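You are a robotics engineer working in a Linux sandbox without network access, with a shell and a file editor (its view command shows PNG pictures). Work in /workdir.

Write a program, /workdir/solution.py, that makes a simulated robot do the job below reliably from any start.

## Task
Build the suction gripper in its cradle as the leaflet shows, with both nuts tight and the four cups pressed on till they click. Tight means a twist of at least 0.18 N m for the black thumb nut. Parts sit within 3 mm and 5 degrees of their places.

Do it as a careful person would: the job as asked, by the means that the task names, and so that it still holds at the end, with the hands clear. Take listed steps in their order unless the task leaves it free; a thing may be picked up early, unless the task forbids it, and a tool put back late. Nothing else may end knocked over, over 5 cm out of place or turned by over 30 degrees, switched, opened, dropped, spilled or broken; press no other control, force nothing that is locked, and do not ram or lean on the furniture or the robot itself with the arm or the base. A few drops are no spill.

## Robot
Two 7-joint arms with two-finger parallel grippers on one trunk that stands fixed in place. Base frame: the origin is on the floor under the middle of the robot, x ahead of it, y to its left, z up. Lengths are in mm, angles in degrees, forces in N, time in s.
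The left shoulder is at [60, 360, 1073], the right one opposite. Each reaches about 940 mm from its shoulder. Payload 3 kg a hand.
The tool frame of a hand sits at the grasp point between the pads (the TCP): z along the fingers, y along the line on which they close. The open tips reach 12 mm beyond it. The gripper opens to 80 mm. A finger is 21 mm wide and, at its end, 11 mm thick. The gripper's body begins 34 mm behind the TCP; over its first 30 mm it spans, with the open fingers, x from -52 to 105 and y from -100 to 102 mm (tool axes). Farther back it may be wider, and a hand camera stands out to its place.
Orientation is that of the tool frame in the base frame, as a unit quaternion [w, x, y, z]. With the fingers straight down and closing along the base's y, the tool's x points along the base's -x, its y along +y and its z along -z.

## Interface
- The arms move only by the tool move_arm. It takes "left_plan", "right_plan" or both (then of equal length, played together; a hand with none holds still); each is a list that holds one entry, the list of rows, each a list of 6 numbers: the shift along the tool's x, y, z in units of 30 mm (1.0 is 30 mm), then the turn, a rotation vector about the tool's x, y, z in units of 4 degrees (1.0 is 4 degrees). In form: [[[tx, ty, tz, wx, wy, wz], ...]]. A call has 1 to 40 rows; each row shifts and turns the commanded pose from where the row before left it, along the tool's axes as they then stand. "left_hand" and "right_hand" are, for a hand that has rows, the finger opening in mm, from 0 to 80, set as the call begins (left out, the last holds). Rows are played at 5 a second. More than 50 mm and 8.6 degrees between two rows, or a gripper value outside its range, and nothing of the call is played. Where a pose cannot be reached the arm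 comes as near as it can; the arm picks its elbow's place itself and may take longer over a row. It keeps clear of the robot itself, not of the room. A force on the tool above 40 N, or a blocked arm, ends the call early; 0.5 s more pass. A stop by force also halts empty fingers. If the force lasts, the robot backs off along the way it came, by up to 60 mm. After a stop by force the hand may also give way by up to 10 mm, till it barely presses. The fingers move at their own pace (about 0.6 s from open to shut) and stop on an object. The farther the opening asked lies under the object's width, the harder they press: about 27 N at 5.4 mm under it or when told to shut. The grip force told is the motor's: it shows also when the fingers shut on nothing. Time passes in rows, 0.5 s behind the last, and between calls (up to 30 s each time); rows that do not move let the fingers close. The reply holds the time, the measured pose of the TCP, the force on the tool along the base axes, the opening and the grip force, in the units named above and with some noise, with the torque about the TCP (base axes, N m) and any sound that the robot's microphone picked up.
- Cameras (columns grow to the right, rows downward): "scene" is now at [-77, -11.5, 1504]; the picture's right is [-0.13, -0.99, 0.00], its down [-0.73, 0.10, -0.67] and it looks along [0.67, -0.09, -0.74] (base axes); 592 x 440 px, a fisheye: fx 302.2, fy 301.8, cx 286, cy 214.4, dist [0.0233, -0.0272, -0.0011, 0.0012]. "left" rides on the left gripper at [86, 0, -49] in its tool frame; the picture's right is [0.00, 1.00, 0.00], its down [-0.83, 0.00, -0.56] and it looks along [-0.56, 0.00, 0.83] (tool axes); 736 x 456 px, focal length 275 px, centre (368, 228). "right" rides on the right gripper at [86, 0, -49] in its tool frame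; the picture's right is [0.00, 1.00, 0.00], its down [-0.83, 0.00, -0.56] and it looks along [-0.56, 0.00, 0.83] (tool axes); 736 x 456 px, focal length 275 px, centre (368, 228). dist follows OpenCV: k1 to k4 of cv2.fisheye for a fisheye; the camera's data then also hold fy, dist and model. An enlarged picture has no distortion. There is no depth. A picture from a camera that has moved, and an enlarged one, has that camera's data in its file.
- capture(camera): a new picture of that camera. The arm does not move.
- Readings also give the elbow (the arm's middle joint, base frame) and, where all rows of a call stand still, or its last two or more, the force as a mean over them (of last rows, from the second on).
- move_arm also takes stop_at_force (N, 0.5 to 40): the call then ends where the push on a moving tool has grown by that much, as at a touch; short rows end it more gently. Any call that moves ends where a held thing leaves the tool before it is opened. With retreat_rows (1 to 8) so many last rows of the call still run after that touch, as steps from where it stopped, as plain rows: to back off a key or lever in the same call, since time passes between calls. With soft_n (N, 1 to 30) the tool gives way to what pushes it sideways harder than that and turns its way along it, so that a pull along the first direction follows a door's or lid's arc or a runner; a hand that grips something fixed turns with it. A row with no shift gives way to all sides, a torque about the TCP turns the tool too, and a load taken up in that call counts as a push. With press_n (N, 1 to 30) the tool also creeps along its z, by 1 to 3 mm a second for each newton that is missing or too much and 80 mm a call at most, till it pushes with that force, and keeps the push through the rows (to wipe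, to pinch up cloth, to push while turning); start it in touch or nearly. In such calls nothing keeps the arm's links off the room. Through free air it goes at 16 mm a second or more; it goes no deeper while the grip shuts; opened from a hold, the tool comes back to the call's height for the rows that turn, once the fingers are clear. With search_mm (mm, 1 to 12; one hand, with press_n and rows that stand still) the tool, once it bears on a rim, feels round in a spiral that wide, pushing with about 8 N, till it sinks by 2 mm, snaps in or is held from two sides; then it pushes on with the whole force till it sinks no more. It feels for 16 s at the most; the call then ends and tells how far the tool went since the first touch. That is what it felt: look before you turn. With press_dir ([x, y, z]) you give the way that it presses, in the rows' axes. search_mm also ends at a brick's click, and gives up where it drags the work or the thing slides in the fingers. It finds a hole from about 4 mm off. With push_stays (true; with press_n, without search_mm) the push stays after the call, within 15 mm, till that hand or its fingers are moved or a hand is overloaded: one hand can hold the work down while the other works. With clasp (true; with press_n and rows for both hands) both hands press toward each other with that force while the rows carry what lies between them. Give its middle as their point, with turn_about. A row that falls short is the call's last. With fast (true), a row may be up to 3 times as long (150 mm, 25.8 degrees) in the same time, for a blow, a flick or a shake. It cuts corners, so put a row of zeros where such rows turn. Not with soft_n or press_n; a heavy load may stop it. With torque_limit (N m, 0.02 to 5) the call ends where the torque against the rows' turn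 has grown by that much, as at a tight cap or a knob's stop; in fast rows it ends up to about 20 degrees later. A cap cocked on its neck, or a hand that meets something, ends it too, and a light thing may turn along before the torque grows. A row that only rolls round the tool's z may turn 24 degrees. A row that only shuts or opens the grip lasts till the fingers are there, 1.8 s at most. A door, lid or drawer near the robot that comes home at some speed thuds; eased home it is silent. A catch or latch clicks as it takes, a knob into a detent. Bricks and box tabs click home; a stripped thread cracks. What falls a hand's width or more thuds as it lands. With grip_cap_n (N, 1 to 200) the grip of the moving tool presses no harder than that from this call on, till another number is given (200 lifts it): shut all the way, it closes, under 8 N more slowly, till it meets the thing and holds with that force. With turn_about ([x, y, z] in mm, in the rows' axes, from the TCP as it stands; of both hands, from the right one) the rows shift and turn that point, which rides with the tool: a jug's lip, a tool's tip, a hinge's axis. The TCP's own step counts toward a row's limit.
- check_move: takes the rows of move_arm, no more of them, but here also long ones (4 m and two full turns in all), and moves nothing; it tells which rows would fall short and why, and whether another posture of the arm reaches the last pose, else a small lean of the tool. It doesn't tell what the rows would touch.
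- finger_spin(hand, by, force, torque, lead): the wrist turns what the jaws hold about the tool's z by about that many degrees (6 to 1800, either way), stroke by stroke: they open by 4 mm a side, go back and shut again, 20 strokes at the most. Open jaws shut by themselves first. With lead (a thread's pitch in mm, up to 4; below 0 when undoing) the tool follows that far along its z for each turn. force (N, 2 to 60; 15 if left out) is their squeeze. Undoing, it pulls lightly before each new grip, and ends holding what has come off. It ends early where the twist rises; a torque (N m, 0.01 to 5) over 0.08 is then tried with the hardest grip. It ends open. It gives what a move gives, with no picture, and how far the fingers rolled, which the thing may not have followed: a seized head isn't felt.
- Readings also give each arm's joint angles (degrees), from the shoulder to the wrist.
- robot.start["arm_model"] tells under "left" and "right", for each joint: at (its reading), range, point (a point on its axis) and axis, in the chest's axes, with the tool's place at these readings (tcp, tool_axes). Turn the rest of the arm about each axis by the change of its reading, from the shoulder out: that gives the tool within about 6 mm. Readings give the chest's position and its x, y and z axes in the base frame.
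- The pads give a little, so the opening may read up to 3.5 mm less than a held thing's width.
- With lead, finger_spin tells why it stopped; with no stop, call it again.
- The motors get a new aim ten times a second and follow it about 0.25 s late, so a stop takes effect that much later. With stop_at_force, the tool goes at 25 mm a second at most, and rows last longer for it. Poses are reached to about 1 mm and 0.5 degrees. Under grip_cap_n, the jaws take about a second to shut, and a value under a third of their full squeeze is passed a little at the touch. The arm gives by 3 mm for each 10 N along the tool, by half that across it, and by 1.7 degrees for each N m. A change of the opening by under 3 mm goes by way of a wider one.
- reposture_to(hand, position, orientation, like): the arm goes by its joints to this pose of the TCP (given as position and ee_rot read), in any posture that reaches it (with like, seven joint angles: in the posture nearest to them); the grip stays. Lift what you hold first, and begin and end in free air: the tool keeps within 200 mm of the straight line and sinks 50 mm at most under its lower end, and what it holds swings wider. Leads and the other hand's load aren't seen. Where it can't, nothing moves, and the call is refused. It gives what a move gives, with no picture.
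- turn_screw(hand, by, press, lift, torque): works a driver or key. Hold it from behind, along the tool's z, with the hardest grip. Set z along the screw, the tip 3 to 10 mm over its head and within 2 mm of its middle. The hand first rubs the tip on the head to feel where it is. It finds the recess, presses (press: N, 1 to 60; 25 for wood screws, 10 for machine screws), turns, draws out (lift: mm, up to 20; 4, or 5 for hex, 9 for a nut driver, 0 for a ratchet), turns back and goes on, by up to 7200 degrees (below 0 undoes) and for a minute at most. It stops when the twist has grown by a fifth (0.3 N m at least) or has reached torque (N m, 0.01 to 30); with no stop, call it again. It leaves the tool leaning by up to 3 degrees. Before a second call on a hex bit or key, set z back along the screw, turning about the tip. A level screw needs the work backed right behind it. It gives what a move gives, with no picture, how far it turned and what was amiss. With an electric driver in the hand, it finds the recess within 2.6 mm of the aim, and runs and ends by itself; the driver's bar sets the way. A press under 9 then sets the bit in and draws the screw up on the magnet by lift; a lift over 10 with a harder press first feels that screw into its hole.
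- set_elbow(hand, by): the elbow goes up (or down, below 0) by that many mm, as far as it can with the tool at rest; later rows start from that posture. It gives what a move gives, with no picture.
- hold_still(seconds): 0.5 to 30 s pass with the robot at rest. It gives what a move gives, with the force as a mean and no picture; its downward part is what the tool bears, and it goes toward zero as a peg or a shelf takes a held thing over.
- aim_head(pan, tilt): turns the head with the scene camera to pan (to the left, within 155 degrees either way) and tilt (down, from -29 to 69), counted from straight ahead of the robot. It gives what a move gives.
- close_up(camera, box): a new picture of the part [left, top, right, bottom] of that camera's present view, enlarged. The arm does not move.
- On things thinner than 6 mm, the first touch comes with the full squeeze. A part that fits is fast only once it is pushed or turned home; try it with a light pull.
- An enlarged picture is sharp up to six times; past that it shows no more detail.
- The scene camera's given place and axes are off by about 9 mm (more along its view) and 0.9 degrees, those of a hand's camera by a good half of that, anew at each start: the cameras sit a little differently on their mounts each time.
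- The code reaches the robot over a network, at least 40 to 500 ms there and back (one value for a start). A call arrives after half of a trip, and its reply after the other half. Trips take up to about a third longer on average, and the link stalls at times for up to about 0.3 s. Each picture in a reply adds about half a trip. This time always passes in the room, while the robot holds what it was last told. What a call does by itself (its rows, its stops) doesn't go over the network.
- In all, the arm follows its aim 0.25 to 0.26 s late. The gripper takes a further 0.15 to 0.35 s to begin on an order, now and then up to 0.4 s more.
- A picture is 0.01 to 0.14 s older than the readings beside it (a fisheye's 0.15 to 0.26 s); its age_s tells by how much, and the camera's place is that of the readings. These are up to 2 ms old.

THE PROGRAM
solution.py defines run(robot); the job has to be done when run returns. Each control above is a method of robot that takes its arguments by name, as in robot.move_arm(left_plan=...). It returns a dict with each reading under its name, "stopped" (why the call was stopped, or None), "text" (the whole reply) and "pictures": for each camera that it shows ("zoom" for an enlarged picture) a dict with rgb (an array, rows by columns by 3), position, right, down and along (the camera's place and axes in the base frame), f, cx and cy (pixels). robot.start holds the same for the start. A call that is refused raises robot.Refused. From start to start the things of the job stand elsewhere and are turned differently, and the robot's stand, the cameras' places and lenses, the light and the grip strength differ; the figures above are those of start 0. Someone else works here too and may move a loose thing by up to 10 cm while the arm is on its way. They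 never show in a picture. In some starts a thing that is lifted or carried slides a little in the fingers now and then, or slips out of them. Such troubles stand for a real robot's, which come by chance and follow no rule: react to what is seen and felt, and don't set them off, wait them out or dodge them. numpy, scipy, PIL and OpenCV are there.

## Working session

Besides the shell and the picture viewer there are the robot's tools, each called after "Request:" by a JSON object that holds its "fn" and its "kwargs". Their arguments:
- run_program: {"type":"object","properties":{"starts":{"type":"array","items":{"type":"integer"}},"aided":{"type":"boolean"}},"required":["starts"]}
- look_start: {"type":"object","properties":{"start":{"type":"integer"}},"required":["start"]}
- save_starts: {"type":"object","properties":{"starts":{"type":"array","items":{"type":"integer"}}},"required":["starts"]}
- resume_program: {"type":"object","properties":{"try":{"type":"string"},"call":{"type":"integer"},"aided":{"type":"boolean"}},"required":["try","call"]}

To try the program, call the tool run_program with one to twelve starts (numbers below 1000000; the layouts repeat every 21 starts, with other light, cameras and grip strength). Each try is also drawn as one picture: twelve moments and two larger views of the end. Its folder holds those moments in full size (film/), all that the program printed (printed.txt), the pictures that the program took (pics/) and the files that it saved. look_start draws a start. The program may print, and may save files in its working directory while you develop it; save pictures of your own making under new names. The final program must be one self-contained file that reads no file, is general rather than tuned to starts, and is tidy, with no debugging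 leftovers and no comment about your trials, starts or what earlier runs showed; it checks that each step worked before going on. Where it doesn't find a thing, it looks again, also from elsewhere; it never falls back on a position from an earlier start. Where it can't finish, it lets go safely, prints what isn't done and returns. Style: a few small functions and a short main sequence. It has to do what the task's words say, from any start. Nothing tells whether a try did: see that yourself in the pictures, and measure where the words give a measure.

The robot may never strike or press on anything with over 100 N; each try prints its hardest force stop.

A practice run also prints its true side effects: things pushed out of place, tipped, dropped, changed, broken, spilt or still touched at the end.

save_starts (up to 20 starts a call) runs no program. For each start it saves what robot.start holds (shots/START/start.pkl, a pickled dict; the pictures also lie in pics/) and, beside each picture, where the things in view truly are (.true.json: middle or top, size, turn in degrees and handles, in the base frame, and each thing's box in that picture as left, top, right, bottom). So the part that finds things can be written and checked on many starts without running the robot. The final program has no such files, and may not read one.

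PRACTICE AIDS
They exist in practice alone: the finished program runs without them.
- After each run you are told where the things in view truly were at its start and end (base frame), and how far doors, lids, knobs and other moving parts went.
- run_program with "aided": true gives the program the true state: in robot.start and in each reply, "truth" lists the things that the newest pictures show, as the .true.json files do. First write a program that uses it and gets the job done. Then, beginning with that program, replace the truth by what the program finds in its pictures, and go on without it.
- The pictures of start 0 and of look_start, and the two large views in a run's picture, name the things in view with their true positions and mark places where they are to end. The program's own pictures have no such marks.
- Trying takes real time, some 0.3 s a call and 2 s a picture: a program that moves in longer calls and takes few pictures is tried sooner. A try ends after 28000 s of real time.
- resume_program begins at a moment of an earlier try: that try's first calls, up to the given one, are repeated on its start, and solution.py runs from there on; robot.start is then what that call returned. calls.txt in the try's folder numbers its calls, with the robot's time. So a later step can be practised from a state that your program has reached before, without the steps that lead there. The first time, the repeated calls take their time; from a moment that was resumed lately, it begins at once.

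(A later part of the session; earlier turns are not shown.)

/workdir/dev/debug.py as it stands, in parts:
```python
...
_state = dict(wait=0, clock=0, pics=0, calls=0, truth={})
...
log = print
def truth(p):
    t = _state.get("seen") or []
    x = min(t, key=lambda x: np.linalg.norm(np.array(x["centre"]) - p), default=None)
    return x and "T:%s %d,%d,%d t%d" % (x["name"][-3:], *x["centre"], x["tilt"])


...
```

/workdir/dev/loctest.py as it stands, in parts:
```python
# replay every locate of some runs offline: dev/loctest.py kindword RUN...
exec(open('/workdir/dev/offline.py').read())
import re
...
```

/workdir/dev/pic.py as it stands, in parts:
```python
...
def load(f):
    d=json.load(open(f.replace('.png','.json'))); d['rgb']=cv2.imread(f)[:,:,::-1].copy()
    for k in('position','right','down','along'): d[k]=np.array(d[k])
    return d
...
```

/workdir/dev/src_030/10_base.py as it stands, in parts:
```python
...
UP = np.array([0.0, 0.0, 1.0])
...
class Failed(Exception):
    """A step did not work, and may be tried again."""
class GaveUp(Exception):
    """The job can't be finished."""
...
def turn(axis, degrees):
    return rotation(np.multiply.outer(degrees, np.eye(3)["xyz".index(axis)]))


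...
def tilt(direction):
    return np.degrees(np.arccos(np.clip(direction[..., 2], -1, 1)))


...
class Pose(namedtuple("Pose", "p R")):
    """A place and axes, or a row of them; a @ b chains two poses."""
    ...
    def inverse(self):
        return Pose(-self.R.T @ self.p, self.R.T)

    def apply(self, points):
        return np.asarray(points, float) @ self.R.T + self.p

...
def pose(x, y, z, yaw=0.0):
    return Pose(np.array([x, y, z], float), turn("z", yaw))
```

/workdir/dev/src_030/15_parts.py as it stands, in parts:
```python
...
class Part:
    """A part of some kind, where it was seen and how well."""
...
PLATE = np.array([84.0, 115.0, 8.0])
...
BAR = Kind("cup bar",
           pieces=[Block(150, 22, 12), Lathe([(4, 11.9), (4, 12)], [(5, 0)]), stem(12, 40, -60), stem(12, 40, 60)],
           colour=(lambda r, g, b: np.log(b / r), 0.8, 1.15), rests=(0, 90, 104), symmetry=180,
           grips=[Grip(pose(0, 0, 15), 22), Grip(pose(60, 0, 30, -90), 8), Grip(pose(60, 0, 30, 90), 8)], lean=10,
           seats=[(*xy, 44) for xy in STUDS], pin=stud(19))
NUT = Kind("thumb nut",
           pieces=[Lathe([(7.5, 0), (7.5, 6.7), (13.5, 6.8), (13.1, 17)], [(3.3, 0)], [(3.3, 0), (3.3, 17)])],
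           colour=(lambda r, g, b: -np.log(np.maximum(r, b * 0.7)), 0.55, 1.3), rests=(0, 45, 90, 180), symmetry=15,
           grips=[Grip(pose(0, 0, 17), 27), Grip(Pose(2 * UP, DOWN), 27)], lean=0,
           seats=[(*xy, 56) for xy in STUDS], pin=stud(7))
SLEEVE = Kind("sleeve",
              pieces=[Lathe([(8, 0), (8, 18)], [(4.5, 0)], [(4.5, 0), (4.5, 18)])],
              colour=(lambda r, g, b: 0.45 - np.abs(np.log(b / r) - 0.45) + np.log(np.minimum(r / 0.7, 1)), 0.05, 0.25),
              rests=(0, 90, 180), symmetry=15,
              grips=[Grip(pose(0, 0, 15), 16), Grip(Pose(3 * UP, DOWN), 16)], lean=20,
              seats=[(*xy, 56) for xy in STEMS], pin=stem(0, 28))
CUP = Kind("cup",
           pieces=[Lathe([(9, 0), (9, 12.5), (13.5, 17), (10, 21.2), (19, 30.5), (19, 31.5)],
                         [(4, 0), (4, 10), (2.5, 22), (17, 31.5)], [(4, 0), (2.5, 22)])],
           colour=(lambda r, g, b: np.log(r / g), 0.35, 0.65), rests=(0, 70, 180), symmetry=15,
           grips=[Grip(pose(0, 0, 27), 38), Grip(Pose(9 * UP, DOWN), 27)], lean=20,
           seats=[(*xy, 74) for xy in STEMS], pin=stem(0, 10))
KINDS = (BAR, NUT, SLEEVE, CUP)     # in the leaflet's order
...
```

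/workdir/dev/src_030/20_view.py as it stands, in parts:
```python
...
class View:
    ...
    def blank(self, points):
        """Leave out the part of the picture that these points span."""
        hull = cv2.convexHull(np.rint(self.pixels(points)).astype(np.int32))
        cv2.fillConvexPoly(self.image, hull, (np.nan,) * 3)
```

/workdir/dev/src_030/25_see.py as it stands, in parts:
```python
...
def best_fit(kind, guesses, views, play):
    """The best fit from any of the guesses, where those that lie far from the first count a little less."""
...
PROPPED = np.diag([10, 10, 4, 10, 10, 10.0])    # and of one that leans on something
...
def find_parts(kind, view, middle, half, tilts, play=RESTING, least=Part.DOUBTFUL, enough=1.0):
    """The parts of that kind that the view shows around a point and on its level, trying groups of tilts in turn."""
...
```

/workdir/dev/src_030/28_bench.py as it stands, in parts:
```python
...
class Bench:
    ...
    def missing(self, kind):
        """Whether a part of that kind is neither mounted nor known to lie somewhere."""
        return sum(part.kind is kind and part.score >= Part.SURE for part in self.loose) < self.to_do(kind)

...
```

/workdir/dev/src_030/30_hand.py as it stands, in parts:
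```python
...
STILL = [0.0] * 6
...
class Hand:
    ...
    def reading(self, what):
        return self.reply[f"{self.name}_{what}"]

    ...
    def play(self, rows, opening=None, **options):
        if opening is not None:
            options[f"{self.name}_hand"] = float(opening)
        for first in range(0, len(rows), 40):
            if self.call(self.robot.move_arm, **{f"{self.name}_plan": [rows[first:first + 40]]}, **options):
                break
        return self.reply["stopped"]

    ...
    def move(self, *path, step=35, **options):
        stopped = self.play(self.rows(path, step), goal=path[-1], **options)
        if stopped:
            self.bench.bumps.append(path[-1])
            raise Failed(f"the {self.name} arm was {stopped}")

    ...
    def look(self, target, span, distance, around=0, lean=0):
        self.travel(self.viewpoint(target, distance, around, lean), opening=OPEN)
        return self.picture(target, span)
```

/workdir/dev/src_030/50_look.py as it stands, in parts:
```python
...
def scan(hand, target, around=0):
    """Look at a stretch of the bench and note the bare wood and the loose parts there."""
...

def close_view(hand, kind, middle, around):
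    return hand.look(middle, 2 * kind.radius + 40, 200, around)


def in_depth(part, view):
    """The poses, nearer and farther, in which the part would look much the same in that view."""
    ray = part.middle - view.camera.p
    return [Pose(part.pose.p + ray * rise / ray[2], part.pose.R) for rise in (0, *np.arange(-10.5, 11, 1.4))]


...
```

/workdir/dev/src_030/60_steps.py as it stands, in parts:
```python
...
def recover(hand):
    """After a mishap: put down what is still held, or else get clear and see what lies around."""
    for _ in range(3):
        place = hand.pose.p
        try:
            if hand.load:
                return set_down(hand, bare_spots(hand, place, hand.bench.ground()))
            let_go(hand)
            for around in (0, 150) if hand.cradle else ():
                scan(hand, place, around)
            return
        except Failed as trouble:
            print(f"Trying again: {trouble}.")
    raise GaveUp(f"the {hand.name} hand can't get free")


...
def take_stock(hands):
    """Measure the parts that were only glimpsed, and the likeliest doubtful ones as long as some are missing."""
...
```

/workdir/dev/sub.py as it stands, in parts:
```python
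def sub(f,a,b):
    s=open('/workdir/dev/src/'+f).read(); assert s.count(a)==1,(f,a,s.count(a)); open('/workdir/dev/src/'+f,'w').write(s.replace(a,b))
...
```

```bash
cd /workdir; cat dev/sub.py; cat dev/loctest.py; python3 - <<'E'
import sys; sys.path.insert(0,'/workdir/dev')
from sub import *
sub('50_look.py','''def close_view(hand, kind, middle, around):''','''def search_build(hand):
    """Note what may be a missing part that has come to rest on top of the build."""
    bench = hand.bench
    views = [hand.look(hand.cradle.p + 40 * UP, 270, 260, around) for around in (20, 130)]
    for kind in filter(bench.missing, KINDS):
        for view, part in product(views, bench.mounted):
            if part.kind is kind:
                view.blank(part.points)
        fits = [best_fit(kind, in_depth(seen, view), views, PROPPED) for view, level in product(views, (12, 32, 52))
                for seen in find_parts(kind, view, hand.cradle.p + level * UP, 100, [kind.rests], PROPPED)]
        score, where = max(fits, key=lambda found: found[0], default=(0, None))
        log("on build", kind.name, score, len(fits), where and where.apply(kind.middle), where and tilt(where.R[:, 2]), where and truth(where.apply(kind.middle)))
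        if score > 0.45:
            bench.loose.append(Part(kind, where, Part.DOUBTFUL))


def close_view(hand, kind, middle, around):''')
sub('60_steps.py','''                scan(hand, place, around)
            return
''','''                scan(hand, place, around)
            if hand.cradle and (np.abs(hand.cradle.inverse().apply(place)) < PLATE + 20)[:2].all():
                search_build(hand)
            return
''')
E
cat > dev/exp/topdrop.py <<'E'

# experiment: let go of parts above the build
_rng = np.random.default_rng()
_measure_load = measure_load
_chaos = dict(n=0)
LIMIT = 3300


def measure_load(hand):
    _measure_load(hand)
    kind = hand.load.kind
    if _rng.random() < {BAR: .45, NUT: .5, SLEEVE: .35, CUP: .35}[kind] and _chaos["n"] < 8:
        _chaos["n"] += 1
        near = _rng.random() < .7
        shift = turn("z", _rng.uniform(0, 360))[:, 0] * (_rng.uniform(2, 7) if near else _rng.uniform(8, 25))
        hand.move(Pose(hand.pose.p + shift - UP * (_rng.uniform(4, 13) if near else 0), hand.pose.R), step=4)
        log("CHAOS drop", kind.name, shift, hand.cradle.inverse().apply((hand.pose @ hand.load.held).p))
        hand.play([STILL] * 3, opening=min(80, hand.reading("opening") + 10))


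_choose = choose


def choose(hands, kind, seats):
    take_stock(hands)
    if _chaos["n"] and hands[0].bench.missing(kind):
        log("RESURVEY wanted: lost", kind.name, [(t["name"][-3:], t["centre"], t["tilt"]) for t in _state["truth"]])
        if kind in (BAR, NUT):
            raise GaveUp("experiment: lost")
        seats.pop()
        kind.seats = [s for s in kind.seats]
        hands[0].bench.mounted.append(Part(kind, pose(400, 700, 700)))
        if not seats:
            raise Failed("experiment: skip")
    return _choose(hands, kind, seats)
E
dev/build.sh dev/exp/topdrop.py
```

```text
def sub(f,a,b):
    s=open('/workdir/dev/src/'+f).read(); assert s.count(a)==1,(f,a,s.count(a)); open('/workdir/dev/src/'+f,'w').write(s.replace(a,b))
def between(f,a,z,b):
    s=open('/workdir/dev/src/'+f).read(); i=s.index(a); j=s.index(z,i) if z else len(s); open('/workdir/dev/src/'+f,'w').write(s[:i]+b+s[j:])
# replay every locate of some runs offline: dev/loctest.py kindword RUN...
exec(open('/workdir/dev/offline.py').read())
import re
class Rob: pass
for r in sys.argv[2:]:
    R_=Run(r)
    for l in open(R_.d+'/log.txt'):
        m=re.search(r' p(\d+) .*locate (cup bar|thumb nut|sleeve|cup) ([\d.]+) (\d)',l)
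        if not m or sys.argv[1] not in (m[2].split()[-1],'all'): continue
        n,k,c=int(m[1]),KIND[m[2]],int(m[4]); views=[R_.view(i) for i in range(n-c+1,n+1)]; v=views[0]
        part=Part(k,k.resting(np.eye(3),*v.target[:2],TABLE)); t0=time.time()
        h=Rob(); h.bench=Bench(); h.bench.cradle=v.cradle; res=[measure(h,part,views,[[x]],RESTING) for x in k.rests]
        print(r[4:],n,m[3],'|',' '.join('%.2f@%.0f'%(s,w.apply(k.points)[:,2].min()-TABLE) if w else '-' for s,w in res),'|',l[l.find('T:'):].strip(),'%.1fs'%(time.time()-t0),flush=True)
1625 solution.py
```

Request:
{"fn": "run_program", "kwargs": {"starts": [132,133,134,135,136,137,138,139,140,141,142,143], "aided": true}}

```text
start 132: the program ran to its end; ended at 2988 s after 735 calls; force stops 0; side effects: none; picture: runs/032_start132/film.png
truly, at the start (base frame, mm): cup bar middle [663.0, 247.0, 760.0], turned 45.0 degrees; white sleeve middle [847.0, 167.0, 747.0], turned -63.0 degrees; white sleeve middle [612.0, 225.0, 749.0], turned -86.0 degrees; cup bar middle [666.0, -143.0, 760.0], turned -100.0 degrees; white sleeve middle [678.0, 146.0, 757.0], turned 157.0 degrees; white sleeve middle [762.0, 406.0, 749.0], turned -36.0 degrees; black thumb nut middle [610.0, -53.0, 748.0], turned 125.0 degrees; orange suction cup middle [757.0, -379.0, 756.0], turned -177.0 degrees; orange suction cup middle [819.0, -225.0, 764.0], turned 93.0 degrees; black thumb nut middle [632.0, 184.0, 748.0], turned -44.0 degrees; orange suction cup middle [650.0, -264.0, 756.0], turned -121.0 degrees; orange suction cup middle [663.0, -346.0, 756.0], turned 68.0 degrees; gripper beam middle [749.0, 47.0, 775.0], turned -90.0 degrees
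truly, at the end (base frame, mm): cup bar middle [748.0, 126.0, 804.0], turned 90.0 degrees; white sleeve middle [809.0, -30.0, 805.0], turned 114.0 degrees; white sleeve middle [688.0, 126.0, 805.0], turned -83.0 degrees; cup bar middle [749.0, -30.0, 804.0], turned -90.0 degrees; white sleeve middle [808.0, 126.0, 805.0], turned 157.0 degrees; white sleeve middle [689.0, -31.0, 805.0], turned -64.0 degrees; black thumb nut middle [749.0, 126.0, 804.0], turned 179.0 degrees; orange suction cup middle [809.0, -30.0, 830.0], turned 169.0 degrees; orange suction cup middle [689.0, -30.0, 830.0], turned 109.0 degrees; black thumb nut middle [749.0, -30.0, 804.0], turned 178.0 degrees; orange suction cup middle [688.0, 125.0, 830.0], turned 99.0 degrees
2982 c734 p239 [w3652 r2338 u585] The suction gripper is built.

start 133: the program ran to its end; ended at 1909 s after 514 calls; force stops 0; side effects: none; picture: runs/032_start133/film.png
truly, at the start (base frame, mm): cup bar middle [677.0, 146.0, 760.0], turned 169.0 degrees; white sleeve middle [827.0, 235.0, 749.0], turned 94.0 degrees; white sleeve middle [827.0, 43.0, 749.0], turned 124.0 degrees; cup bar middle [684.0, -304.0, 760.0], turned -90.0 degrees; white sleeve middle [563.0, -93.0, 749.0], turned -71.0 degrees; white sleeve middle [875.0, 71.0, 749.0], turned -78.0 degrees; black thumb nut middle [744.0, 32.0, 748.0], turned 77.0 degrees; orange suction cup middle [623.0, -493.0, 756.0], turned -33.0 degrees; orange suction cup middle [834.0, -258.0, 756.0], turned -35.0 degrees; black thumb nut middle [650.0, -412.0, 748.0], turned 127.0 degrees; orange suction cup middle [921.0, -493.0, 756.0], turned -93.0 degrees; orange suction cup middle [860.0, -410.0, 753.0], turned 87.0 degrees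; gripper beam middle [714.0, -129.0, 775.0], turned -90.0 degrees
truly, at the end (base frame, mm): cup bar middle [712.0, -52.0, 804.0], turned -90.0 degrees; white sleeve middle [827.0, 235.0, 749.0], turned 94.0 degrees; white sleeve middle [827.0, 43.0, 749.0], turned 124.0 degrees; cup bar middle [702.0, -152.0, 776.0], turned -103.0 degrees; white sleeve middle [563.0, -93.0, 749.0], turned -71.0 degrees; white sleeve middle [779.0, 305.0, 749.0], turned 41.0 degrees; black thumb nut middle [744.0, 32.0, 748.0], turned 77.0 degrees; orange suction cup middle [623.0, -493.0, 756.0], turned -33.0 degrees; orange suction cup middle [834.0, -258.0, 756.0], turned -35.0 degrees; black thumb nut middle [650.0, -412.0, 748.0], turned 127.0 degrees; orange suction cup middle [755.0, -537.0, 756.0], turned -78.0 degrees; orange suction cup middle [685.0, -703.0, 756.0], turned 82.0 degrees
("RESURVEY" in l for l in _lines) > 2: raise SystemError("debug cap")
                                                                            ^^^^^^^^^^^^^^^^^^^^^^^^^^^^^^
SystemError: debug cap

start 134: the program ran to its end; ended at 699 s after 180 calls; force stops 0; side effects: none; picture: runs/032_start134/film.png
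truly, at the start (base frame, mm): cup bar middle [621.0, 141.0, 760.0], turned 140.0 degrees; white sleeve middle [615.0, 44.0, 749.0], turned 31.0 degrees; white sleeve middle [848.0, 317.0, 749.0], turned 128.0 degrees; cup bar middle [623.0, -246.0, 760.0], turned -109.0 degrees; white sleeve middle [724.0, 108.0, 749.0], turned -158.0 degrees; white sleeve middle [571.0, 173.0, 749.0], turned 83.0 degrees; black thumb nut middle [641.0, 275.0, 748.0], turned 82.0 degrees; orange suction cup middle [602.0, -401.0, 756.0], turned -20.0 degrees; orange suction cup middle [816.0, -213.0, 756.0], turned 88.0 degrees; black thumb nut middle [919.0, -389.0, 748.0], turned 13.0 degrees; orange suction cup middle [743.0, -440.0, 756.0], turned -98.0 degrees; orange suction cup middle [878.0, -258.0, 756.0], turned -35.0 degrees; gripper beam middle [714.0, -59.0, 775.0], turned -90.0 degrees
truly, at the end (base frame, mm): cup bar middle [713.0, 19.0, 804.0], turned 90.0 degrees; white sleeve middle [615.0, 44.0, 749.0], turned 31.0 degrees; white sleeve middle [848.0, 317.0, 749.0], turned 128.0 degrees; cup bar middle [706.0, -104.0, 776.0], turned 83.0 degrees; white sleeve middle [724.0, 108.0, 749.0], turned -158.0 degrees; white sleeve middle [571.0, 173.0, 749.0], turned 83.0 degrees; black thumb nut middle [641.0, 275.0, 748.0], turned 82.0 degrees; orange suction cup middle [602.0, -401.0, 756.0], turned -20.0 degrees; orange suction cup middle [816.0, -213.0, 756.0], turned 88.0 degrees; black thumb nut middle [733.0, -536.0, 748.0], turned 28.0 degrees; orange suction cup middle [743.0, -440.0, 756.0], turned -98.0 degrees; orange suction cup middle [878.0, -258.0, 756.0], turned -35.0 degrees
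 680 c179 p77 [w1045 r496 u183] Not finished: experiment: lost. Not yet mounted: 1 x cup bar, 2 x thumb nut, 4 x sleeve, 4 x cup.

start 135: the program ran to its end; ended at 1666 s after 440 calls; force stops 0; side effects: none; picture: runs/032_start135/film.png
truly, at the start (base frame, mm): cup bar middle [616.0, 369.0, 760.0], turned -130.0 degrees; white sleeve middle [814.0, 200.0, 749.0], turned -32.0 degrees; white sleeve middle [711.0, 445.0, 749.0], turned 119.0 degrees; cup bar middle [582.0, -139.0, 760.0], turned 177.0 degrees; white sleeve middle [661.0, 187.0, 749.0], turned 179.0 degrees; white sleeve middle [567.0, 102.0, 749.0], turned 171.0 degrees; black thumb nut middle [871.0, 339.0, 748.0], turned -152.0 degrees; orange suction cup middle [679.0, -328.0, 756.0], turned -111.0 degrees; orange suction cup middle [786.0, -243.0, 764.0], turned 85.0 degrees; black thumb nut middle [604.0, -306.0, 748.0], turned -30.0 degrees; orange suction cup middle [899.0, -276.0, 756.0], turned 95.0 degrees; orange suction cup middle [717.0, -444.0, 756.0], turned -44.0 degrees; gripper beam middle [714.0, 12.0, 775.0], turned -90.0 degrees
truly, at the end (base frame, mm): cup bar middle [714.0, 90.0, 804.0], turned -90.0 degrees; white sleeve middle [827.0, 31.0, 747.0], turned -135.0 degrees; white sleeve middle [774.0, 91.0, 805.0], turned 101.0 degrees; cup bar middle [715.0, -65.0, 804.0], turned 90.0 degrees; white sleeve middle [655.0, 90.0, 805.0], turned -157.0 degrees; white sleeve middle [655.0, -65.0, 805.0], turned 140.0 degrees; black thumb nut middle [714.0, 90.0, 804.0], turned 127.0 degrees; orange suction cup middle [679.0, -328.0, 756.0], turned -111.0 degrees; orange suction cup middle [786.0, -243.0, 764.0], turned 85.0 degrees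; black thumb nut middle [714.0, -66.0, 804.0], turned -26.0 degrees; orange suction cup middle [899.0, -276.0, 756.0], turned 95.0 degrees; orange suction cup middle [717.0, -444.0, 756.0], turned -44.0 degrees; gripper beam middle [714.0, 12.0, 775.0], turned -90.0 degrees
("RESURVEY" in l for l in _lines) > 2: raise SystemError("debug cap")
                                                                            ^^^^^^^^^^^^^^^^^^^^^^^^^^^^^^
SystemError: debug cap

start 136: the program ran to its end; ended at 1426 s after 341 calls; force stops 0; side effects: lifter nut0 on the floor; picture: runs/032_start136/film.png
truly, at the start (base frame, mm): cup bar middle [608.0, 235.0, 760.0], turned 25.0 degrees; white sleeve middle [925.0, 287.0, 749.0], turned 115.0 degrees; white sleeve middle [679.0, 339.0, 749.0], turned -105.0 degrees; cup bar middle [639.0, -223.0, 760.0], turned 175.0 degrees; white sleeve middle [595.0, 131.0, 749.0], turned -146.0 degrees; white sleeve middle [728.0, 204.0, 749.0], turned 159.0 degrees; black thumb nut middle [760.0, 394.0, 748.0], turned 23.0 degrees; orange suction cup middle [564.0, -116.0, 756.0], turned 99.0 degrees; orange suction cup middle [919.0, -226.0, 756.0], turned 1.0 degrees; black thumb nut middle [557.0, -38.0, 748.0], turned 64.0 degrees; orange suction cup middle [832.0, -426.0, 756.0], turned -179.0 degrees; orange suction cup middle [556.0, -295.0, 756.0], turned -160.0 degrees; gripper beam middle [714.0, 12.0, 775.0], turned -90.0 degrees
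truly, at the end (base frame, mm): cup bar middle [714.0, 90.0, 804.0], turned 90.0 degrees; white sleeve middle [732.0, 472.0, 749.0], turned -111.0 degrees; white sleeve middle [679.0, 339.0, 749.0], turned -105.0 degrees; cup bar middle [714.0, -66.0, 804.0], turned 89.0 degrees; white sleeve middle [595.0, 131.0, 749.0], turned -146.0 degrees; white sleeve middle [728.0, 204.0, 749.0], turned 159.0 degrees; black thumb nut middle [720.0, -2352.0, 14.0], turned -90.0 degrees; orange suction cup middle [564.0, -116.0, 756.0], turned 99.0 degrees; orange suction cup middle [732.0, -416.0, 756.0], turned 31.0 degrees; black thumb nut middle [714.0, -66.0, 804.0], turned -4.0 degrees; orange suction cup middle [832.0, -426.0, 756.0], turned -179.0 degrees; orange suction cup middle [556.0, -295.0, 756.0], turned -160.0 degrees
1420 c340 p122 [w2034 r1059 u329] Not finished: experiment: lost. Not yet mounted: 1 x thumb nut, 4 x sleeve, 4 x cup.

start 137: the program ran to its end; ended at 2625 s after 648 calls; force stops 0; side effects: none; picture: runs/032_start137/film.png
truly, at the start (base frame, mm): cup bar middle [666.0, 160.0, 760.0], turned 59.0 degrees; white sleeve middle [667.0, 297.0, 749.0], turned 121.0 degrees; white sleeve middle [894.0, 298.0, 749.0], turned 155.0 degrees; cup bar middle [625.0, -219.0, 760.0], turned 107.0 degrees; white sleeve middle [590.0, 43.0, 749.0], turned -60.0 degrees; white sleeve middle [672.0, 244.0, 749.0], turned -14.0 degrees; black thumb nut middle [553.0, 14.0, 748.0], turned 78.0 degrees; orange suction cup middle [754.0, -236.0, 756.0], turned 7.0 degrees; orange suction cup middle [900.0, -371.0, 756.0], turned -49.0 degrees; black thumb nut middle [848.0, -247.0, 748.0], turned 48.0 degrees; orange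 suction cup middle [648.0, -387.0, 756.0], turned -126.0 degrees; orange suction cup middle [714.0, -446.0, 756.0], turned 147.0 degrees; gripper beam middle [714.0, -59.0, 775.0], turned -90.0 degrees
truly, at the end (base frame, mm): cup bar middle [712.0, 19.0, 804.0], turned 90.0 degrees; white sleeve middle [653.0, -137.0, 805.0], turned 76.0 degrees; white sleeve middle [773.0, 20.0, 805.0], turned 95.0 degrees; cup bar middle [713.0, -136.0, 804.0], turned 91.0 degrees; white sleeve middle [773.0, -135.0, 805.0], turned -134.0 degrees; white sleeve middle [653.0, 19.0, 805.0], turned -29.0 degrees; black thumb nut middle [713.0, 20.0, 804.0], turned 84.0 degrees; orange suction cup middle [653.0, -137.0, 830.0], turned -85.0 degrees; orange suction cup middle [772.0, 20.0, 830.0], turned 26.0 degrees; black thumb nut middle [714.0, -136.0, 804.0], turned -159.0 degrees; orange suction cup middle [773.0, -135.0, 830.0], turned -110.0 degrees; orange suction cup middle [652.0, 19.0, 830.0], turned -167.0 degrees
2618 c647 p213 [w3102 r2095 u389] The suction gripper is built.

start 138: the program ran to its end; ended at 1127 s after 309 calls; force stops 0; side effects: none; picture: runs/032_start138/film.png
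truly, at the start (base frame, mm): cup bar middle [655.0, 440.0, 760.0], turned 31.0 degrees; white sleeve middle [549.0, 227.0, 749.0], turned -67.0 degrees; white sleeve middle [612.0, 176.0, 749.0], turned 164.0 degrees; cup bar middle [741.0, -113.0, 760.0], turned -72.0 degrees; white sleeve middle [781.0, 370.0, 757.0], turned -75.0 degrees; white sleeve middle [718.0, 241.0, 749.0], turned 18.0 degrees; black thumb nut middle [622.0, 270.0, 748.0], turned 117.0 degrees; orange suction cup middle [931.0, -205.0, 756.0], turned 126.0 degrees; orange suction cup middle [586.0, -58.0, 756.0], turned 172.0 degrees; black thumb nut middle [607.0, -207.0, 748.0], turned -84.0 degrees; orange suction cup middle [883.0, -122.0, 756.0], turned 49.0 degrees; orange suction cup middle [599.0, -301.0, 756.0], turned 75.0 degrees; gripper beam middle [714.0, 83.0, 775.0], turned -90.0 degrees
truly, at the end (base frame, mm): cup bar middle [710.0, 116.0, 776.0], turned -100.0 degrees; white sleeve middle [549.0, 227.0, 749.0], turned -67.0 degrees; white sleeve middle [612.0, 176.0, 749.0], turned 164.0 degrees; cup bar middle [713.0, 4.0, 804.0], turned -90.0 degrees; white sleeve middle [781.0, 370.0, 757.0], turned -75.0 degrees; white sleeve middle [718.0, 241.0, 749.0], turned 18.0 degrees; black thumb nut middle [622.0, 270.0, 748.0], turned 117.0 degrees; orange suction cup middle [756.0, -345.0, 756.0], turned 5.0 degrees; orange suction cup middle [586.0, -58.0, 756.0], turned 172.0 degrees; black thumb nut middle [607.0, -207.0, 748.0], turned -84.0 degrees; orange suction cup middle [780.0, -439.0, 756.0], turned 79.0 degrees; orange suction cup middle [599.0, -301.0, 756.0], turned 75.0 degrees; gripper beam middle [714.0, 83.0, 775.0], turned -90.0 degrees
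("RESURVEY" in l for l in _lines) > 2: raise SystemError("debug cap")
                                                                            ^^^^^^^^^^^^^^^^^^^^^^^^^^^^^^
SystemError: debug cap

start 139: the program ran to its end; ended at 1043 s after 269 calls; force stops 0; side effects: none; picture: runs/032_start139/film.png
truly, at the start (base frame, mm): cup bar middle [641.0, 86.0, 760.0], turned -78.0 degrees; white sleeve middle [715.0, 336.0, 749.0], turned -65.0 degrees; white sleeve middle [598.0, 240.0, 749.0], turned -162.0 degrees; cup bar middle [723.0, -248.0, 760.0], turned -65.0 degrees; white sleeve middle [556.0, -15.0, 749.0], turned -48.0 degrees; white sleeve middle [913.0, 118.0, 749.0], turned -141.0 degrees; black thumb nut middle [675.0, 220.0, 748.0], turned 20.0 degrees; orange suction cup middle [608.0, -343.0, 756.0], turned -64.0 degrees; orange suction cup middle [863.0, -250.0, 756.0], turned 42.0 degrees; black thumb nut middle [579.0, -103.0, 748.0], turned 155.0 degrees; orange suction cup middle [668.0, -481.0, 756.0], turned 71.0 degrees; orange suction cup middle [842.0, -468.0, 756.0], turned -165.0 degrees; gripper beam middle [714.0, -59.0, 775.0], turned -90.0 degrees
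truly, at the end (base frame, mm): cup bar middle [703.0, -30.0, 776.0], turned 125.0 degrees; white sleeve middle [715.0, 336.0, 749.0], turned -65.0 degrees; white sleeve middle [598.0, 240.0, 749.0], turned -162.0 degrees; cup bar middle [715.0, -137.0, 804.0], turned 90.0 degrees; white sleeve middle [556.0, -15.0, 749.0], turned -48.0 degrees; white sleeve middle [779.0, 400.0, 749.0], turned -21.0 degrees; black thumb nut middle [675.0, 220.0, 748.0], turned 20.0 degrees; orange suction cup middle [608.0, -343.0, 756.0], turned -64.0 degrees; orange suction cup middle [863.0, -250.0, 756.0], turned 42.0 degrees; black thumb nut middle [579.0, -103.0, 748.0], turned 155.0 degrees; orange suction cup middle [668.0, -481.0, 756.0], turned 71.0 degrees; orange suction cup middle [842.0, -468.0, 756.0], turned -165.0 degrees
1007 c268 p103 [w1584 r740 u299] Not finished: experiment: lost. Not yet mounted: 1 x cup bar, 2 x thumb nut, 4 x sleeve, 4 x cup.

start 140: the program ran to its end; ended at 1243 s after 331 calls; force stops 0; side effects: none; picture: runs/032_start140/film.png
truly, at the start (base frame, mm): cup bar middle [561.0, 193.0, 760.0], turned -168.0 degrees; white sleeve middle [715.0, 200.0, 749.0], turned -1.0 degrees; white sleeve middle [770.0, 122.0, 757.0], turned -103.0 degrees; cup bar middle [599.0, -116.0, 760.0], turned 34.0 degrees; white sleeve middle [795.0, 288.0, 757.0], turned 80.0 degrees; white sleeve middle [686.0, 169.0, 749.0], turned -34.0 degrees; black thumb nut middle [587.0, 344.0, 748.0], turned -63.0 degrees; orange suction cup middle [694.0, -248.0, 756.0], turned -4.0 degrees; orange suction cup middle [871.0, -314.0, 756.0], turned -152.0 degrees; black thumb nut middle [596.0, -220.0, 748.0], turned 56.0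 degrees; orange suction cup middle [629.0, -390.0, 756.0], turned 4.0 degrees; orange suction cup middle [837.0, -131.0, 756.0], turned 47.0 degrees; gripper beam middle [714.0, 12.0, 775.0], turned -90.0 degrees
truly, at the end (base frame, mm): cup bar middle [714.0, 90.0, 804.0], turned -91.0 degrees; white sleeve middle [715.0, 200.0, 749.0], turned -1.0 degrees; white sleeve middle [636.0, 256.0, 749.0], turned 123.0 degrees; cup bar middle [713.0, -66.0, 804.0], turned 90.0 degrees; white sleeve middle [795.0, 288.0, 757.0], turned 80.0 degrees; white sleeve middle [686.0, 169.0, 749.0], turned -34.0 degrees; black thumb nut middle [752.0, 102.0, 756.0], turned -35.0 degrees; orange suction cup middle [694.0, -248.0, 756.0], turned -4.0 degrees; orange suction cup middle [871.0, -314.0, 756.0], turned -152.0 degrees; black thumb nut middle [713.0, -66.0, 804.0], turned 50.0 degrees; orange suction cup middle [629.0, -390.0, 756.0], turned 4.0 degrees; orange suction cup middle [837.0, -131.0, 756.0], turned 47.0 degrees
1230 c330 p117 [w1784 r1064 u237] Not finished: experiment: lost. Not yet mounted: 1 x thumb nut, 4 x sleeve, 4 x cup.

start 141: the program ran to its end; ended at 896 s after 216 calls; force stops 0; side effects: none; picture: runs/032_start141/film.png
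truly, at the start (base frame, mm): cup bar middle [661.0, 199.0, 760.0], turned -72.0 degrees; white sleeve middle [885.0, 260.0, 749.0], turned -130.0 degrees; white sleeve middle [628.0, 278.0, 749.0], turned 22.0 degrees; cup bar middle [638.0, -160.0, 760.0], turned -126.0 degrees; white sleeve middle [588.0, 263.0, 749.0], turned 122.0 degrees; white sleeve middle [565.0, 221.0, 749.0], turned -149.0 degrees; black thumb nut middle [814.0, 149.0, 748.0], turned -105.0 degrees; orange suction cup middle [624.0, -336.0, 756.0], turned -179.0 degrees; orange suction cup middle [724.0, -380.0, 756.0], turned 71.0 degrees; black thumb nut middle [775.0, -418.0, 748.0], turned 127.0 degrees; orange suction cup middle [586.0, -249.0, 756.0], turned -10.0 degrees; orange suction cup middle [904.0, -223.0, 756.0], turned 114.0 degrees; gripper beam middle [714.0, 12.0, 775.0], turned -90.0 degrees
truly, at the end (base frame, mm): cup bar middle [714.0, 90.0, 804.0], turned -91.0 degrees; white sleeve middle [885.0, 260.0, 749.0], turned -130.0 degrees; white sleeve middle [628.0, 278.0, 749.0], turned 22.0 degrees; cup bar middle [715.0, -66.0, 804.0], turned -90.0 degrees; white sleeve middle [588.0, 263.0, 749.0], turned 122.0 degrees; white sleeve middle [565.0, 221.0, 749.0], turned -149.0 degrees; black thumb nut middle [714.0, 90.0, 804.0], turned -87.0 degrees; orange suction cup middle [624.0, -336.0, 756.0], turned -179.0 degrees; orange suction cup middle [724.0, -380.0, 756.0], turned 71.0 degrees; black thumb nut middle [706.0, -196.0, 748.0], turned 179.0 degrees; orange suction cup middle [586.0, -249.0, 756.0], turned -10.0 degrees; orange suction cup middle [756.0, -152.0, 756.0], turned 159.0 degrees
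 891 c215 p83 [w1317 r715 u178] Not finished: experiment: lost. Not yet mounted: 1 x thumb nut, 4 x sleeve, 4 x cup.

start 142: the program ran to its end; ended at 1145 s after 288 calls; force stops 0; side effects: none; picture: runs/032_start142/film.png
truly, at the start (base frame, mm): cup bar middle [705.0, 480.0, 760.0], turned -40.0 degrees; white sleeve middle [688.0, 379.0, 749.0], turned -41.0 degrees; white sleeve middle [900.0, 270.0, 749.0], turned 113.0 degrees; cup bar middle [616.0, 13.0, 760.0], turned 12.0 degrees; white sleeve middle [852.0, 389.0, 757.0], turned 113.0 degrees; white sleeve middle [662.0, 303.0, 749.0], turned 35.0 degrees; black thumb nut middle [718.0, 289.0, 748.0], turned -133.0 degrees; orange suction cup middle [674.0, -127.0, 756.0], turned 0.0 degrees; orange suction cup middle [707.0, -65.0, 756.0], turned 157.0 degrees; black thumb nut middle [574.0, -75.0, 748.0], turned 93.0 degrees; orange suction cup middle [700.0, -282.0, 756.0], turned -83.0 degrees; orange suction cup middle [796.0, -282.0, 756.0], turned -119.0 degrees; gripper beam middle [749.0, 118.0, 775.0], turned -90.0 degrees
truly, at the end (base frame, mm): cup bar middle [751.0, 157.0, 776.0], turned 107.0 degrees; white sleeve middle [688.0, 379.0, 749.0], turned -41.0 degrees; white sleeve middle [900.0, 270.0, 749.0], turned 113.0 degrees; cup bar middle [750.0, 41.0, 804.0], turned 91.0 degrees; white sleeve middle [852.0, 389.0, 757.0], turned 113.0 degrees; white sleeve middle [662.0, 303.0, 749.0], turned 35.0 degrees; black thumb nut middle [718.0, 289.0, 748.0], turned -133.0 degrees; orange suction cup middle [674.0, -127.0, 756.0], turned 0.0 degrees; orange suction cup middle [707.0, -65.0, 756.0], turned 157.0 degrees; black thumb nut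 middle [574.0, -75.0, 748.0], turned 93.0 degrees; orange suction cup middle [700.0, -282.0, 756.0], turned -83.0 degrees; orange suction cup middle [796.0, -282.0, 756.0], turned -119.0 degrees; gripper beam middle [749.0, 119.0, 775.0], turned -90.0 degrees
("RESURVEY" in l for l in _lines) > 2: raise SystemError("debug cap")
                                                                            ^^^^^^^^^^^^^^^^^^^^^^^^^^^^^^
SystemError: debug cap

start 143: the program ran to its end; ended at 1442 s after 365 calls; force stops 0; side effects: none; picture: runs/032_start143/film.png
truly, at the start (base frame, mm): cup bar middle [649.0, 467.0, 760.0], turned 5.0 degrees; white sleeve middle [946.0, 421.0, 749.0], turned 157.0 degrees; white sleeve middle [820.0, 344.0, 757.0], turned 117.0 degrees; cup bar middle [600.0, -97.0, 760.0], turned -160.0 degrees; white sleeve middle [824.0, 197.0, 749.0], turned -27.0 degrees; white sleeve middle [587.0, 47.0, 749.0], turned -126.0 degrees; black thumb nut middle [563.0, 318.0, 748.0], turned 127.0 degrees; orange suction cup middle [565.0, -195.0, 756.0], turned -9.0 degrees; orange suction cup middle [849.0, -81.0, 756.0], turned 38.0 degrees; black thumb nut middle [695.0, -82.0, 748.0], turned 163.0 degrees; orange suction cup middle [760.0, -116.0, 756.0], turned 8.0 degrees; orange suction cup middle [646.0, -250.0, 756.0], turned 40.0 degrees; gripper beam middle [714.0, 83.0, 775.0], turned -90.0 degrees
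truly, at the end (base frame, mm): cup bar middle [714.0, 5.0, 804.0], turned 90.0 degrees; white sleeve middle [780.0, 472.0, 749.0], turned -98.0 degrees; white sleeve middle [820.0, 344.0, 757.0], turned 117.0 degrees; cup bar middle [711.0, 127.0, 776.0], turned 94.0 degrees; white sleeve middle [661.0, 304.0, 749.0], turned -67.0 degrees; white sleeve middle [587.0, 47.0, 749.0], turned -126.0 degrees; black thumb nut middle [563.0, 318.0, 748.0], turned 127.0 degrees; orange suction cup middle [565.0, -195.0, 756.0], turned -9.0 degrees; orange suction cup middle [779.0, -345.0, 756.0], turned 53.0 degrees; black thumb nut middle [695.0, -82.0, 748.0], turned 163.0 degrees; orange suction cup middle [760.0, -116.0, 756.0], turned 8.0 degrees; orange suction cup middle [646.0, -250.0, 756.0], turned 40.0 degrees; gripper beam middle [714.0, 83.0, 775.0], turned -90.0 degrees
("RESURVEY" in l for l in _lines) > 2: raise SystemError("debug cap")
                                                                            ^^^^^^^^^^^^^^^^^^^^^^^^^^^^^^
SystemError: debug cap
```

```bash
cd /workdir
for d in runs/032_*; do echo "== ${d##*/}"; sed 's/ c[0-9]* \(p[0-9]*\) \[w[0-9]* r[0-9]* u[0-9]*\]/ \1/' $d/log.txt | awk '/CHAOS/{f=1} /PLAN/{if(f)print; f=0; next} f' | grep -E "CHAOS|on build|locate|PLAN|on_pin|RESURVEY" | sed 's/RESURVEY wanted: lost.*/LOST/; s/RESURVEY \[.*/RESURVEY/' | sed -E 's/\.[0-9]+([] ])/\1/g; s/  +/ /g' | cut -c1-100 | head -${N:-22}; done 2>&1 | head -150
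```

```text
== 032_start132
 684 p72 CHAOS drop cup bar [4 4 0. ] [ 5 -74 69 ]
 712 p76 on build cup bar 0 6 [751 -31 795] 93 T:bar 752,-4,800 t90
 729 p78 on_pin cup bar 0 [ -0 -80 43] 0 0 T:bar 752,-4,800 t90
 750 p81 locate cup bar 0 3 [733 1 763] 72 T:nut 610,-53,748 t0
 778 p83 locate cup bar 0 2 [747 -3 795] 90 T:bar 752,-4,800 t90
 778 p83 PLAN cup bar right [ 708. -128.] from 747,-3 t90 e173 lean30 roll19 slack19 open26
 882 p90 CHAOS drop cup bar [ 0 -6 0. ] [ -1 -85 71]
 920 p96 on_pin cup bar 0 [ -0 -80 44] 0 0 T:bar 738,-94,752 t107
 932 p98 locate cup bar 0 2 [740 -93 749] 106 T:bar 738,-94,752 t107
 932 p98 PLAN cup bar right [ 660. -176.] from 740,-93 t106 e329 lean17 roll11 slack136 open26
1244 p118 CHAOS drop thumb nut [ 5 -1 0. ] [ 6 77 73]
1278 p122 on build thumb nut 0 37 [752 73 784] 1 T:nut 752,74,792 t180
1318 p124 on_pin thumb nut 0 [-2 77 56] 0 0 T:bar 748,124,804 t0
1335 p127 locate thumb nut 0 3 [807 130 760] 107 T:bar 748,124,804 t0
1357 p130 locate thumb nut 0 3 None None T:nut 752,74,792 t180
1375 p133 locate thumb nut 0 3 None None T:bar 748,124,804 t0
1390 p135 locate thumb nut 0 2 [752 73 785] 0 T:nut 752,74,792 t180
1390 p135 PLAN thumb nut left [612. 40.] from 752,73 t0 e57 lean3 roll-7 slack56 open45
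1793 p161 CHAOS drop thumb nut [-0 -3 0. ] [ 0 -82 68]
1825 p165 on build thumb nut 0 36 [773 86 802] 48 T:bar 748,124,804 t0
1851 p167 on_pin thumb nut 0 [ 1 -78 55] 0 0 T:bar 750,-31,804 t0
1862 p169 locate thumb nut 0 2 [ 769 -133 754] 90 T:nut 769,-134,754 t90
== 032_start133
 705 p74 CHAOS drop cup bar [ 0 -12 0. ] [ 2 -89 81]
 742 p80 on_pin cup bar 0 [ -0 -78 44] 0 0 T:eam 714,-130,775 t0
 755 p82 locate cup bar 0 2 [ 716 -307 760] 1 T:bar 717,-307,760 t0
 755 p82 PLAN cup bar right [ 588. -320.] from 716,-307 t0 e37 lean0 roll36 slack78 open26
 844 p89 CHAOS drop cup bar [ -8 -22 0. ] [ -8 -97 79]
 880 p95 on_pin cup bar 0 [ 1 -78 43] 0 0 T:bar 693,-268,760 t0
 904 p98 locate cup bar 0 3 [ 693 -267 760] 0 T:bar 693,-268,760 t0
 904 p98 PLAN cup bar right [ 636. -320.] from 693,-267 t0 e36 lean0 roll32 slack97 open26
1012 p105 CHAOS drop cup bar [-1 -4 0. ] [ -1 -82 69]
1051 p111 on_pin cup bar 0 [ -0 -78 43] 0 0 T:eam 713,-130,775 t0
1076 p114 locate cup bar 0 3 [ 720 -283 751] 88 T:bar 721,-284,751 t90
1076 p114 PLAN cup bar right [ 636. -320.] from 720,-283 t88 e326 lean1 roll42 slack68 open26
1249 p124 CHAOS drop cup bar [ 1 -1 0. ] [ 1 -80 75]
1287 p130 on_pin cup bar 0 [ -0 -78 44] 0 0 T:eam 713,-130,775 t0
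1312 p133 locate cup bar 0 3 [ 687 -285 751] 91 T:bar 687,-286,751 t90
1312 p133 PLAN cup bar right [ 612. -320.] from 687,-285 t91 e160 lean31 roll28 slack233 open26
1424 p140 CHAOS drop cup bar [-14 6 0. ] [-14 -74 80. ]
1452 p144 on build cup bar 0 6 [ 702 -152 804] 2 T:bar 702,-152,776 t180
1467 p146 on_pin cup bar 0 [ -0 -78 44. ] 0 0 T:bar 702,-152,776 t180
1480 p148 locate cup bar 0 2 [ 702 -151 776] 178 T:bar 702,-152,776 t180
1480 p148 RESURVEY
1619 p169 locate cup bar 0 3 [ 701 -142 769] 161 T:eam 713,-130,775 t0
== 032_start134
 570 p65 CHAOS drop cup bar [-1 4 0. ] [ -1 -73 72]
 599 p69 on build cup bar 0 6 [707 -94 805] 93 T:bar 706,-104,776 t180
 616 p71 on_pin cup bar 0 [ 0 -77 44] 0 -0 T:bar 706,-104,776 t180
 638 p74 locate cup bar 0 3 [ 654 -111 755] 105 T:bar 706,-104,776 t180
 680 p77 locate cup bar 0 3 [725 -71 756] 105 T:eam 714,-59,775 t0
 680 p77 LOST
== 032_start135
1060 p84 CHAOS drop sleeve [ 4 -15 0. ] [-54 61 99]
1098 p90 on_pin sleeve 0 [-58 77 57] 0 -0 T:nut 714,90,804 t0
1108 p92 locate sleeve 0 2 [656 52 757] 178 T:eve 656,52,757 t0
1108 p92 PLAN sleeve left [636. 208.] from 656,52 t0 e51 lean12 roll-47 slack123 open34
1250 p105 CHAOS drop sleeve [ 3 -3 0. ] [64 73 94]
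1288 p111 on_pin sleeve 0 [62 78 56] 0 -0 T:bar 715,90,804 t0
1298 p113 locate sleeve 0 2 [826 30 748] 89 T:eve 827,31,747 t90
1298 p113 PLAN sleeve left (-60,-78,56) from 567,101 t0 e9 lean0 roll26 slack220 open34
== 032_start136
 602 p68 CHAOS drop cup bar [-19 -12 0. ] [-20 -91 80]
 639 p74 on_pin cup bar 0 [ 0 -78 43 ] 0 0 T:eam 714,12,775 t0
 651 p76 locate cup bar 0 2 [ 656 -165 751] 90 T:bar 656,-166,751 t90
 679 p76 PLAN cup bar left [ 612. -248.] from 656,-165 t90 e180 lean40 roll-45 slack41 open17
1295 p110 CHAOS drop thumb nut [-2 -5 0. ] [-1 73 69]
1329 p114 on build thumb nut 0 44 [700 -34 806] 49 T:bar 714,-66,804 t0
1370 p116 on_pin thumb nut 0 [-0 78 56] 0 0 T:bar 714,90,804 t0
1387 p119 locate thumb nut 0 3 [778 90 761] 46 T:bar 714,90,804 t0
1420 p122 locate thumb nut 0 3 None None T:bar 714,-66,804 t0
1420 p122 LOST
== 032_start137
1177 p108 CHAOS drop thumb nut [ 7 15. 0. ] [ 6 -63 79]
1211 p112 on build thumb nut 0 35 [719 -83 786] 0 T:nut 720,-83,792 t180
1249 p114 on_pin thumb nut 0 [ -0 -78 56] 0 0 T:bar 713,-137,804 t0
1266 p117 locate thumb nut 0 3 [ 771 -141 762 ] 109 T:cup 754,-236,756 t0
1294 p120 locate thumb nut 0 3 [ 712 -153 757] 49 T:bar 713,-137,804 t0
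1320 p123 locate thumb nut 0 3 [ 651 -137 757] 89 T:bar 713,-137,804 t0
1344 p126 locate thumb nut 0 3 None None T:cup 754,-236,756 t0
1358 p128 locate thumb nut 0 2 [719 -82 786] 0 T:nut 720,-83,792 t180
1358 p128 PLAN thumb nut right [ 636. -248.] from 719,-82 t0 e33 lean0 roll7 slack84 open45
2130 p172 CHAOS drop cup [-2 3 0. ] [ 56 -74 95]
2170 p178 on_pin cup 0 [ 58 -78 74] 0 0 T:eve 772,-136,805 t0
2181 p180 locate cup 0 2 [ 870 -100 755] 179 T:cup 871,-100,756 t180
2181 p180 PLAN cup right [ 636. -272.] from 870,-100 t179 e611 lean29 roll132 slack21 open45
== 032_start138
 558 p65 CHAOS drop cup bar [-4 -1 0. ] [-2 75 72]
 584 p69 on build cup bar 0 12 [710 116 803] 1 T:bar 711,116,776 t180
 606 p71 on_pin cup bar 0 [-0 79 44] 0 -0 T:bar 711,116,776 t180
 617 p73 locate cup bar 0 2 [709 113 775] 173 T:bar 711,116,776 t180
 638 p73 PLAN cup bar right (0,-78,44) from 683,-80 t0 e22 lean0 roll-54 slack109 open40
== 032_start139
 601 p65 CHAOS drop cup bar [2 2 0. ] [ 2 -76 72]
 628 p69 on build cup bar 0 9 [ 713 -137 804] 0 T:bar 714,-137,804 t0
 648 p71 on_pin cup bar 0 [ -0 -78 43] 0 0 T:bar 714,-137,804 t0
 648 p71 PLAN cup bar right (0,78,44) from 611,160 t0 e14 lean0 roll-73 slack35 open40
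 687 p75 CHAOS drop cup bar [-1 14 0. ] [-0 94 80]
 726 p81 on_pin cup bar 0 [ 0 79 48] 0 0 T:eam 714,-59,775 t0
 746 p83 locate cup bar 0 2 [720 99 751] 90 T:bar 721,100,751 t90
 746 p83 PLAN cup bar left [636. 136.] from 720,99 t90 e305 lean0 roll-33 slack140 open26
 932 p94 CHAOS drop cup bar [-15 -10 0. ] [-15 67 81]
 960 p98 on build cup bar 0 6 [698 -28 802] 4 T:bar 703,-30,776 t170
 977 p100 on_pin cup bar 0 [ 0 79 50] 0 -0 T:bar 703,-30,776 t170
1007 p103 locate cup bar 0 3 [704 -33 770] 168 T:bar 703,-30,776 t170
1007 p103 LOST
== 032_start140
 868 p84 CHAOS drop thumb nut [14 -2 0. ] [13 75 81]
 901 p88 on build thumb nut 0 28 [725 88 804] 2 T:nut 726,88,805 t3
 941 p90 on_pin thumb nut 0 [-0 77 56] 0 0 T:bar 713,89,804 t0
 956 p93 locate thumb nut 0 3 None None T:eam 713,12,775 t0
 968 p95 locate thumb nut 0 2 [725 87 804] 2 T:nut 726,88,805 t3
 968 p95 PLAN thumb nut left (0,78,56) from 725,87 t0 e2 lean0 roll22 slack81 open45
1136 p108 CHAOS drop thumb nut [2 3 0. ] [ 2 81 69 ]
1167 p112 on build thumb nut 0 23 [738 -40 788] 49 T:bar 713,-66,804 t0
1207 p114 on_pin thumb nut 0 [ 1 77 56] 0 0 T:bar 714,90,804 t0
1230 p117 locate thumb nut 0 3 [739 -36 790] 89 T:bar 713,-66,804 t0
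1230 p117 LOST
== 032_start141
 820 p77 CHAOS drop thumb nut [-0 -5 0. ] [ 0 -82 73]
 851 p81 on build thumb nut 0 29 [687 82 767] 50 T:bar 714,90,804 t0
 891 p83 on_pin thumb nut 0 [ 0 -79 56] 0 -0 T:bar 715,-66,804 t0
 891 p83 LOST
== 032_start142
 485 p62 CHAOS drop cup bar [ 0 -3 0. ] [ 0 75 70]
 512 p66 on build cup bar 0 6 [751 157 804] 1 T:bar 751,157,776 t180
 529 p68 on_pin cup bar 0 [-1 78 43] 0 -0 T:bar 751,157,776 t180
 541 p70 locate cup bar 0 2 [750 156 775] 179 T:bar 751,157,776 t180
 541 p70 RESURVEY
 670 p91 locate cup bar 0 3 [778 30 757] 110 T:eam 749,119,775 t0
 722 p94 locate cup bar 0 3 [734 144 771] 164 T:bar 751,157,776 t180
 778 p97 locate cup bar 0 3 [720 151 778] 167 T:eam 749,119,775 t0
 778 p97 RESURVEY
 918 p118 locate cup bar 0 3 [712 138 771] 166 T:bar 751,157,776 t180
 971 p121 locate cup bar 0 3 [733 29 756 ] 110 T:eam 749,119,775 t0
1025 p124 locate cup bar 0 3 [755 141 773] 138 T:bar 751,157,776 t180
1060 p124 PLAN cup bar right [ 660. -224.] from 755,141 t138 e419 lean8 roll25 slack7 open17
== 032_start143
 712 p74 CHAOS drop cup bar [-2 -0 0. ] [-4 75 68]
 741 p78 on build cup bar 0 6 [711 127 802] 1 T:bar 711,127,776 t180
 757 p80 on_pin cup bar 0 [-0 78 44] 0 -0 T:bar 711,127,776 t180
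 768 p82 locate cup bar 0 2 [711 126 773] 178 T:bar 711,127,776 t180
 768 p82 PLAN cup bar left (0,-78,44) from 648,466 t0 e24 lean0 roll-50 slack193 open40
```

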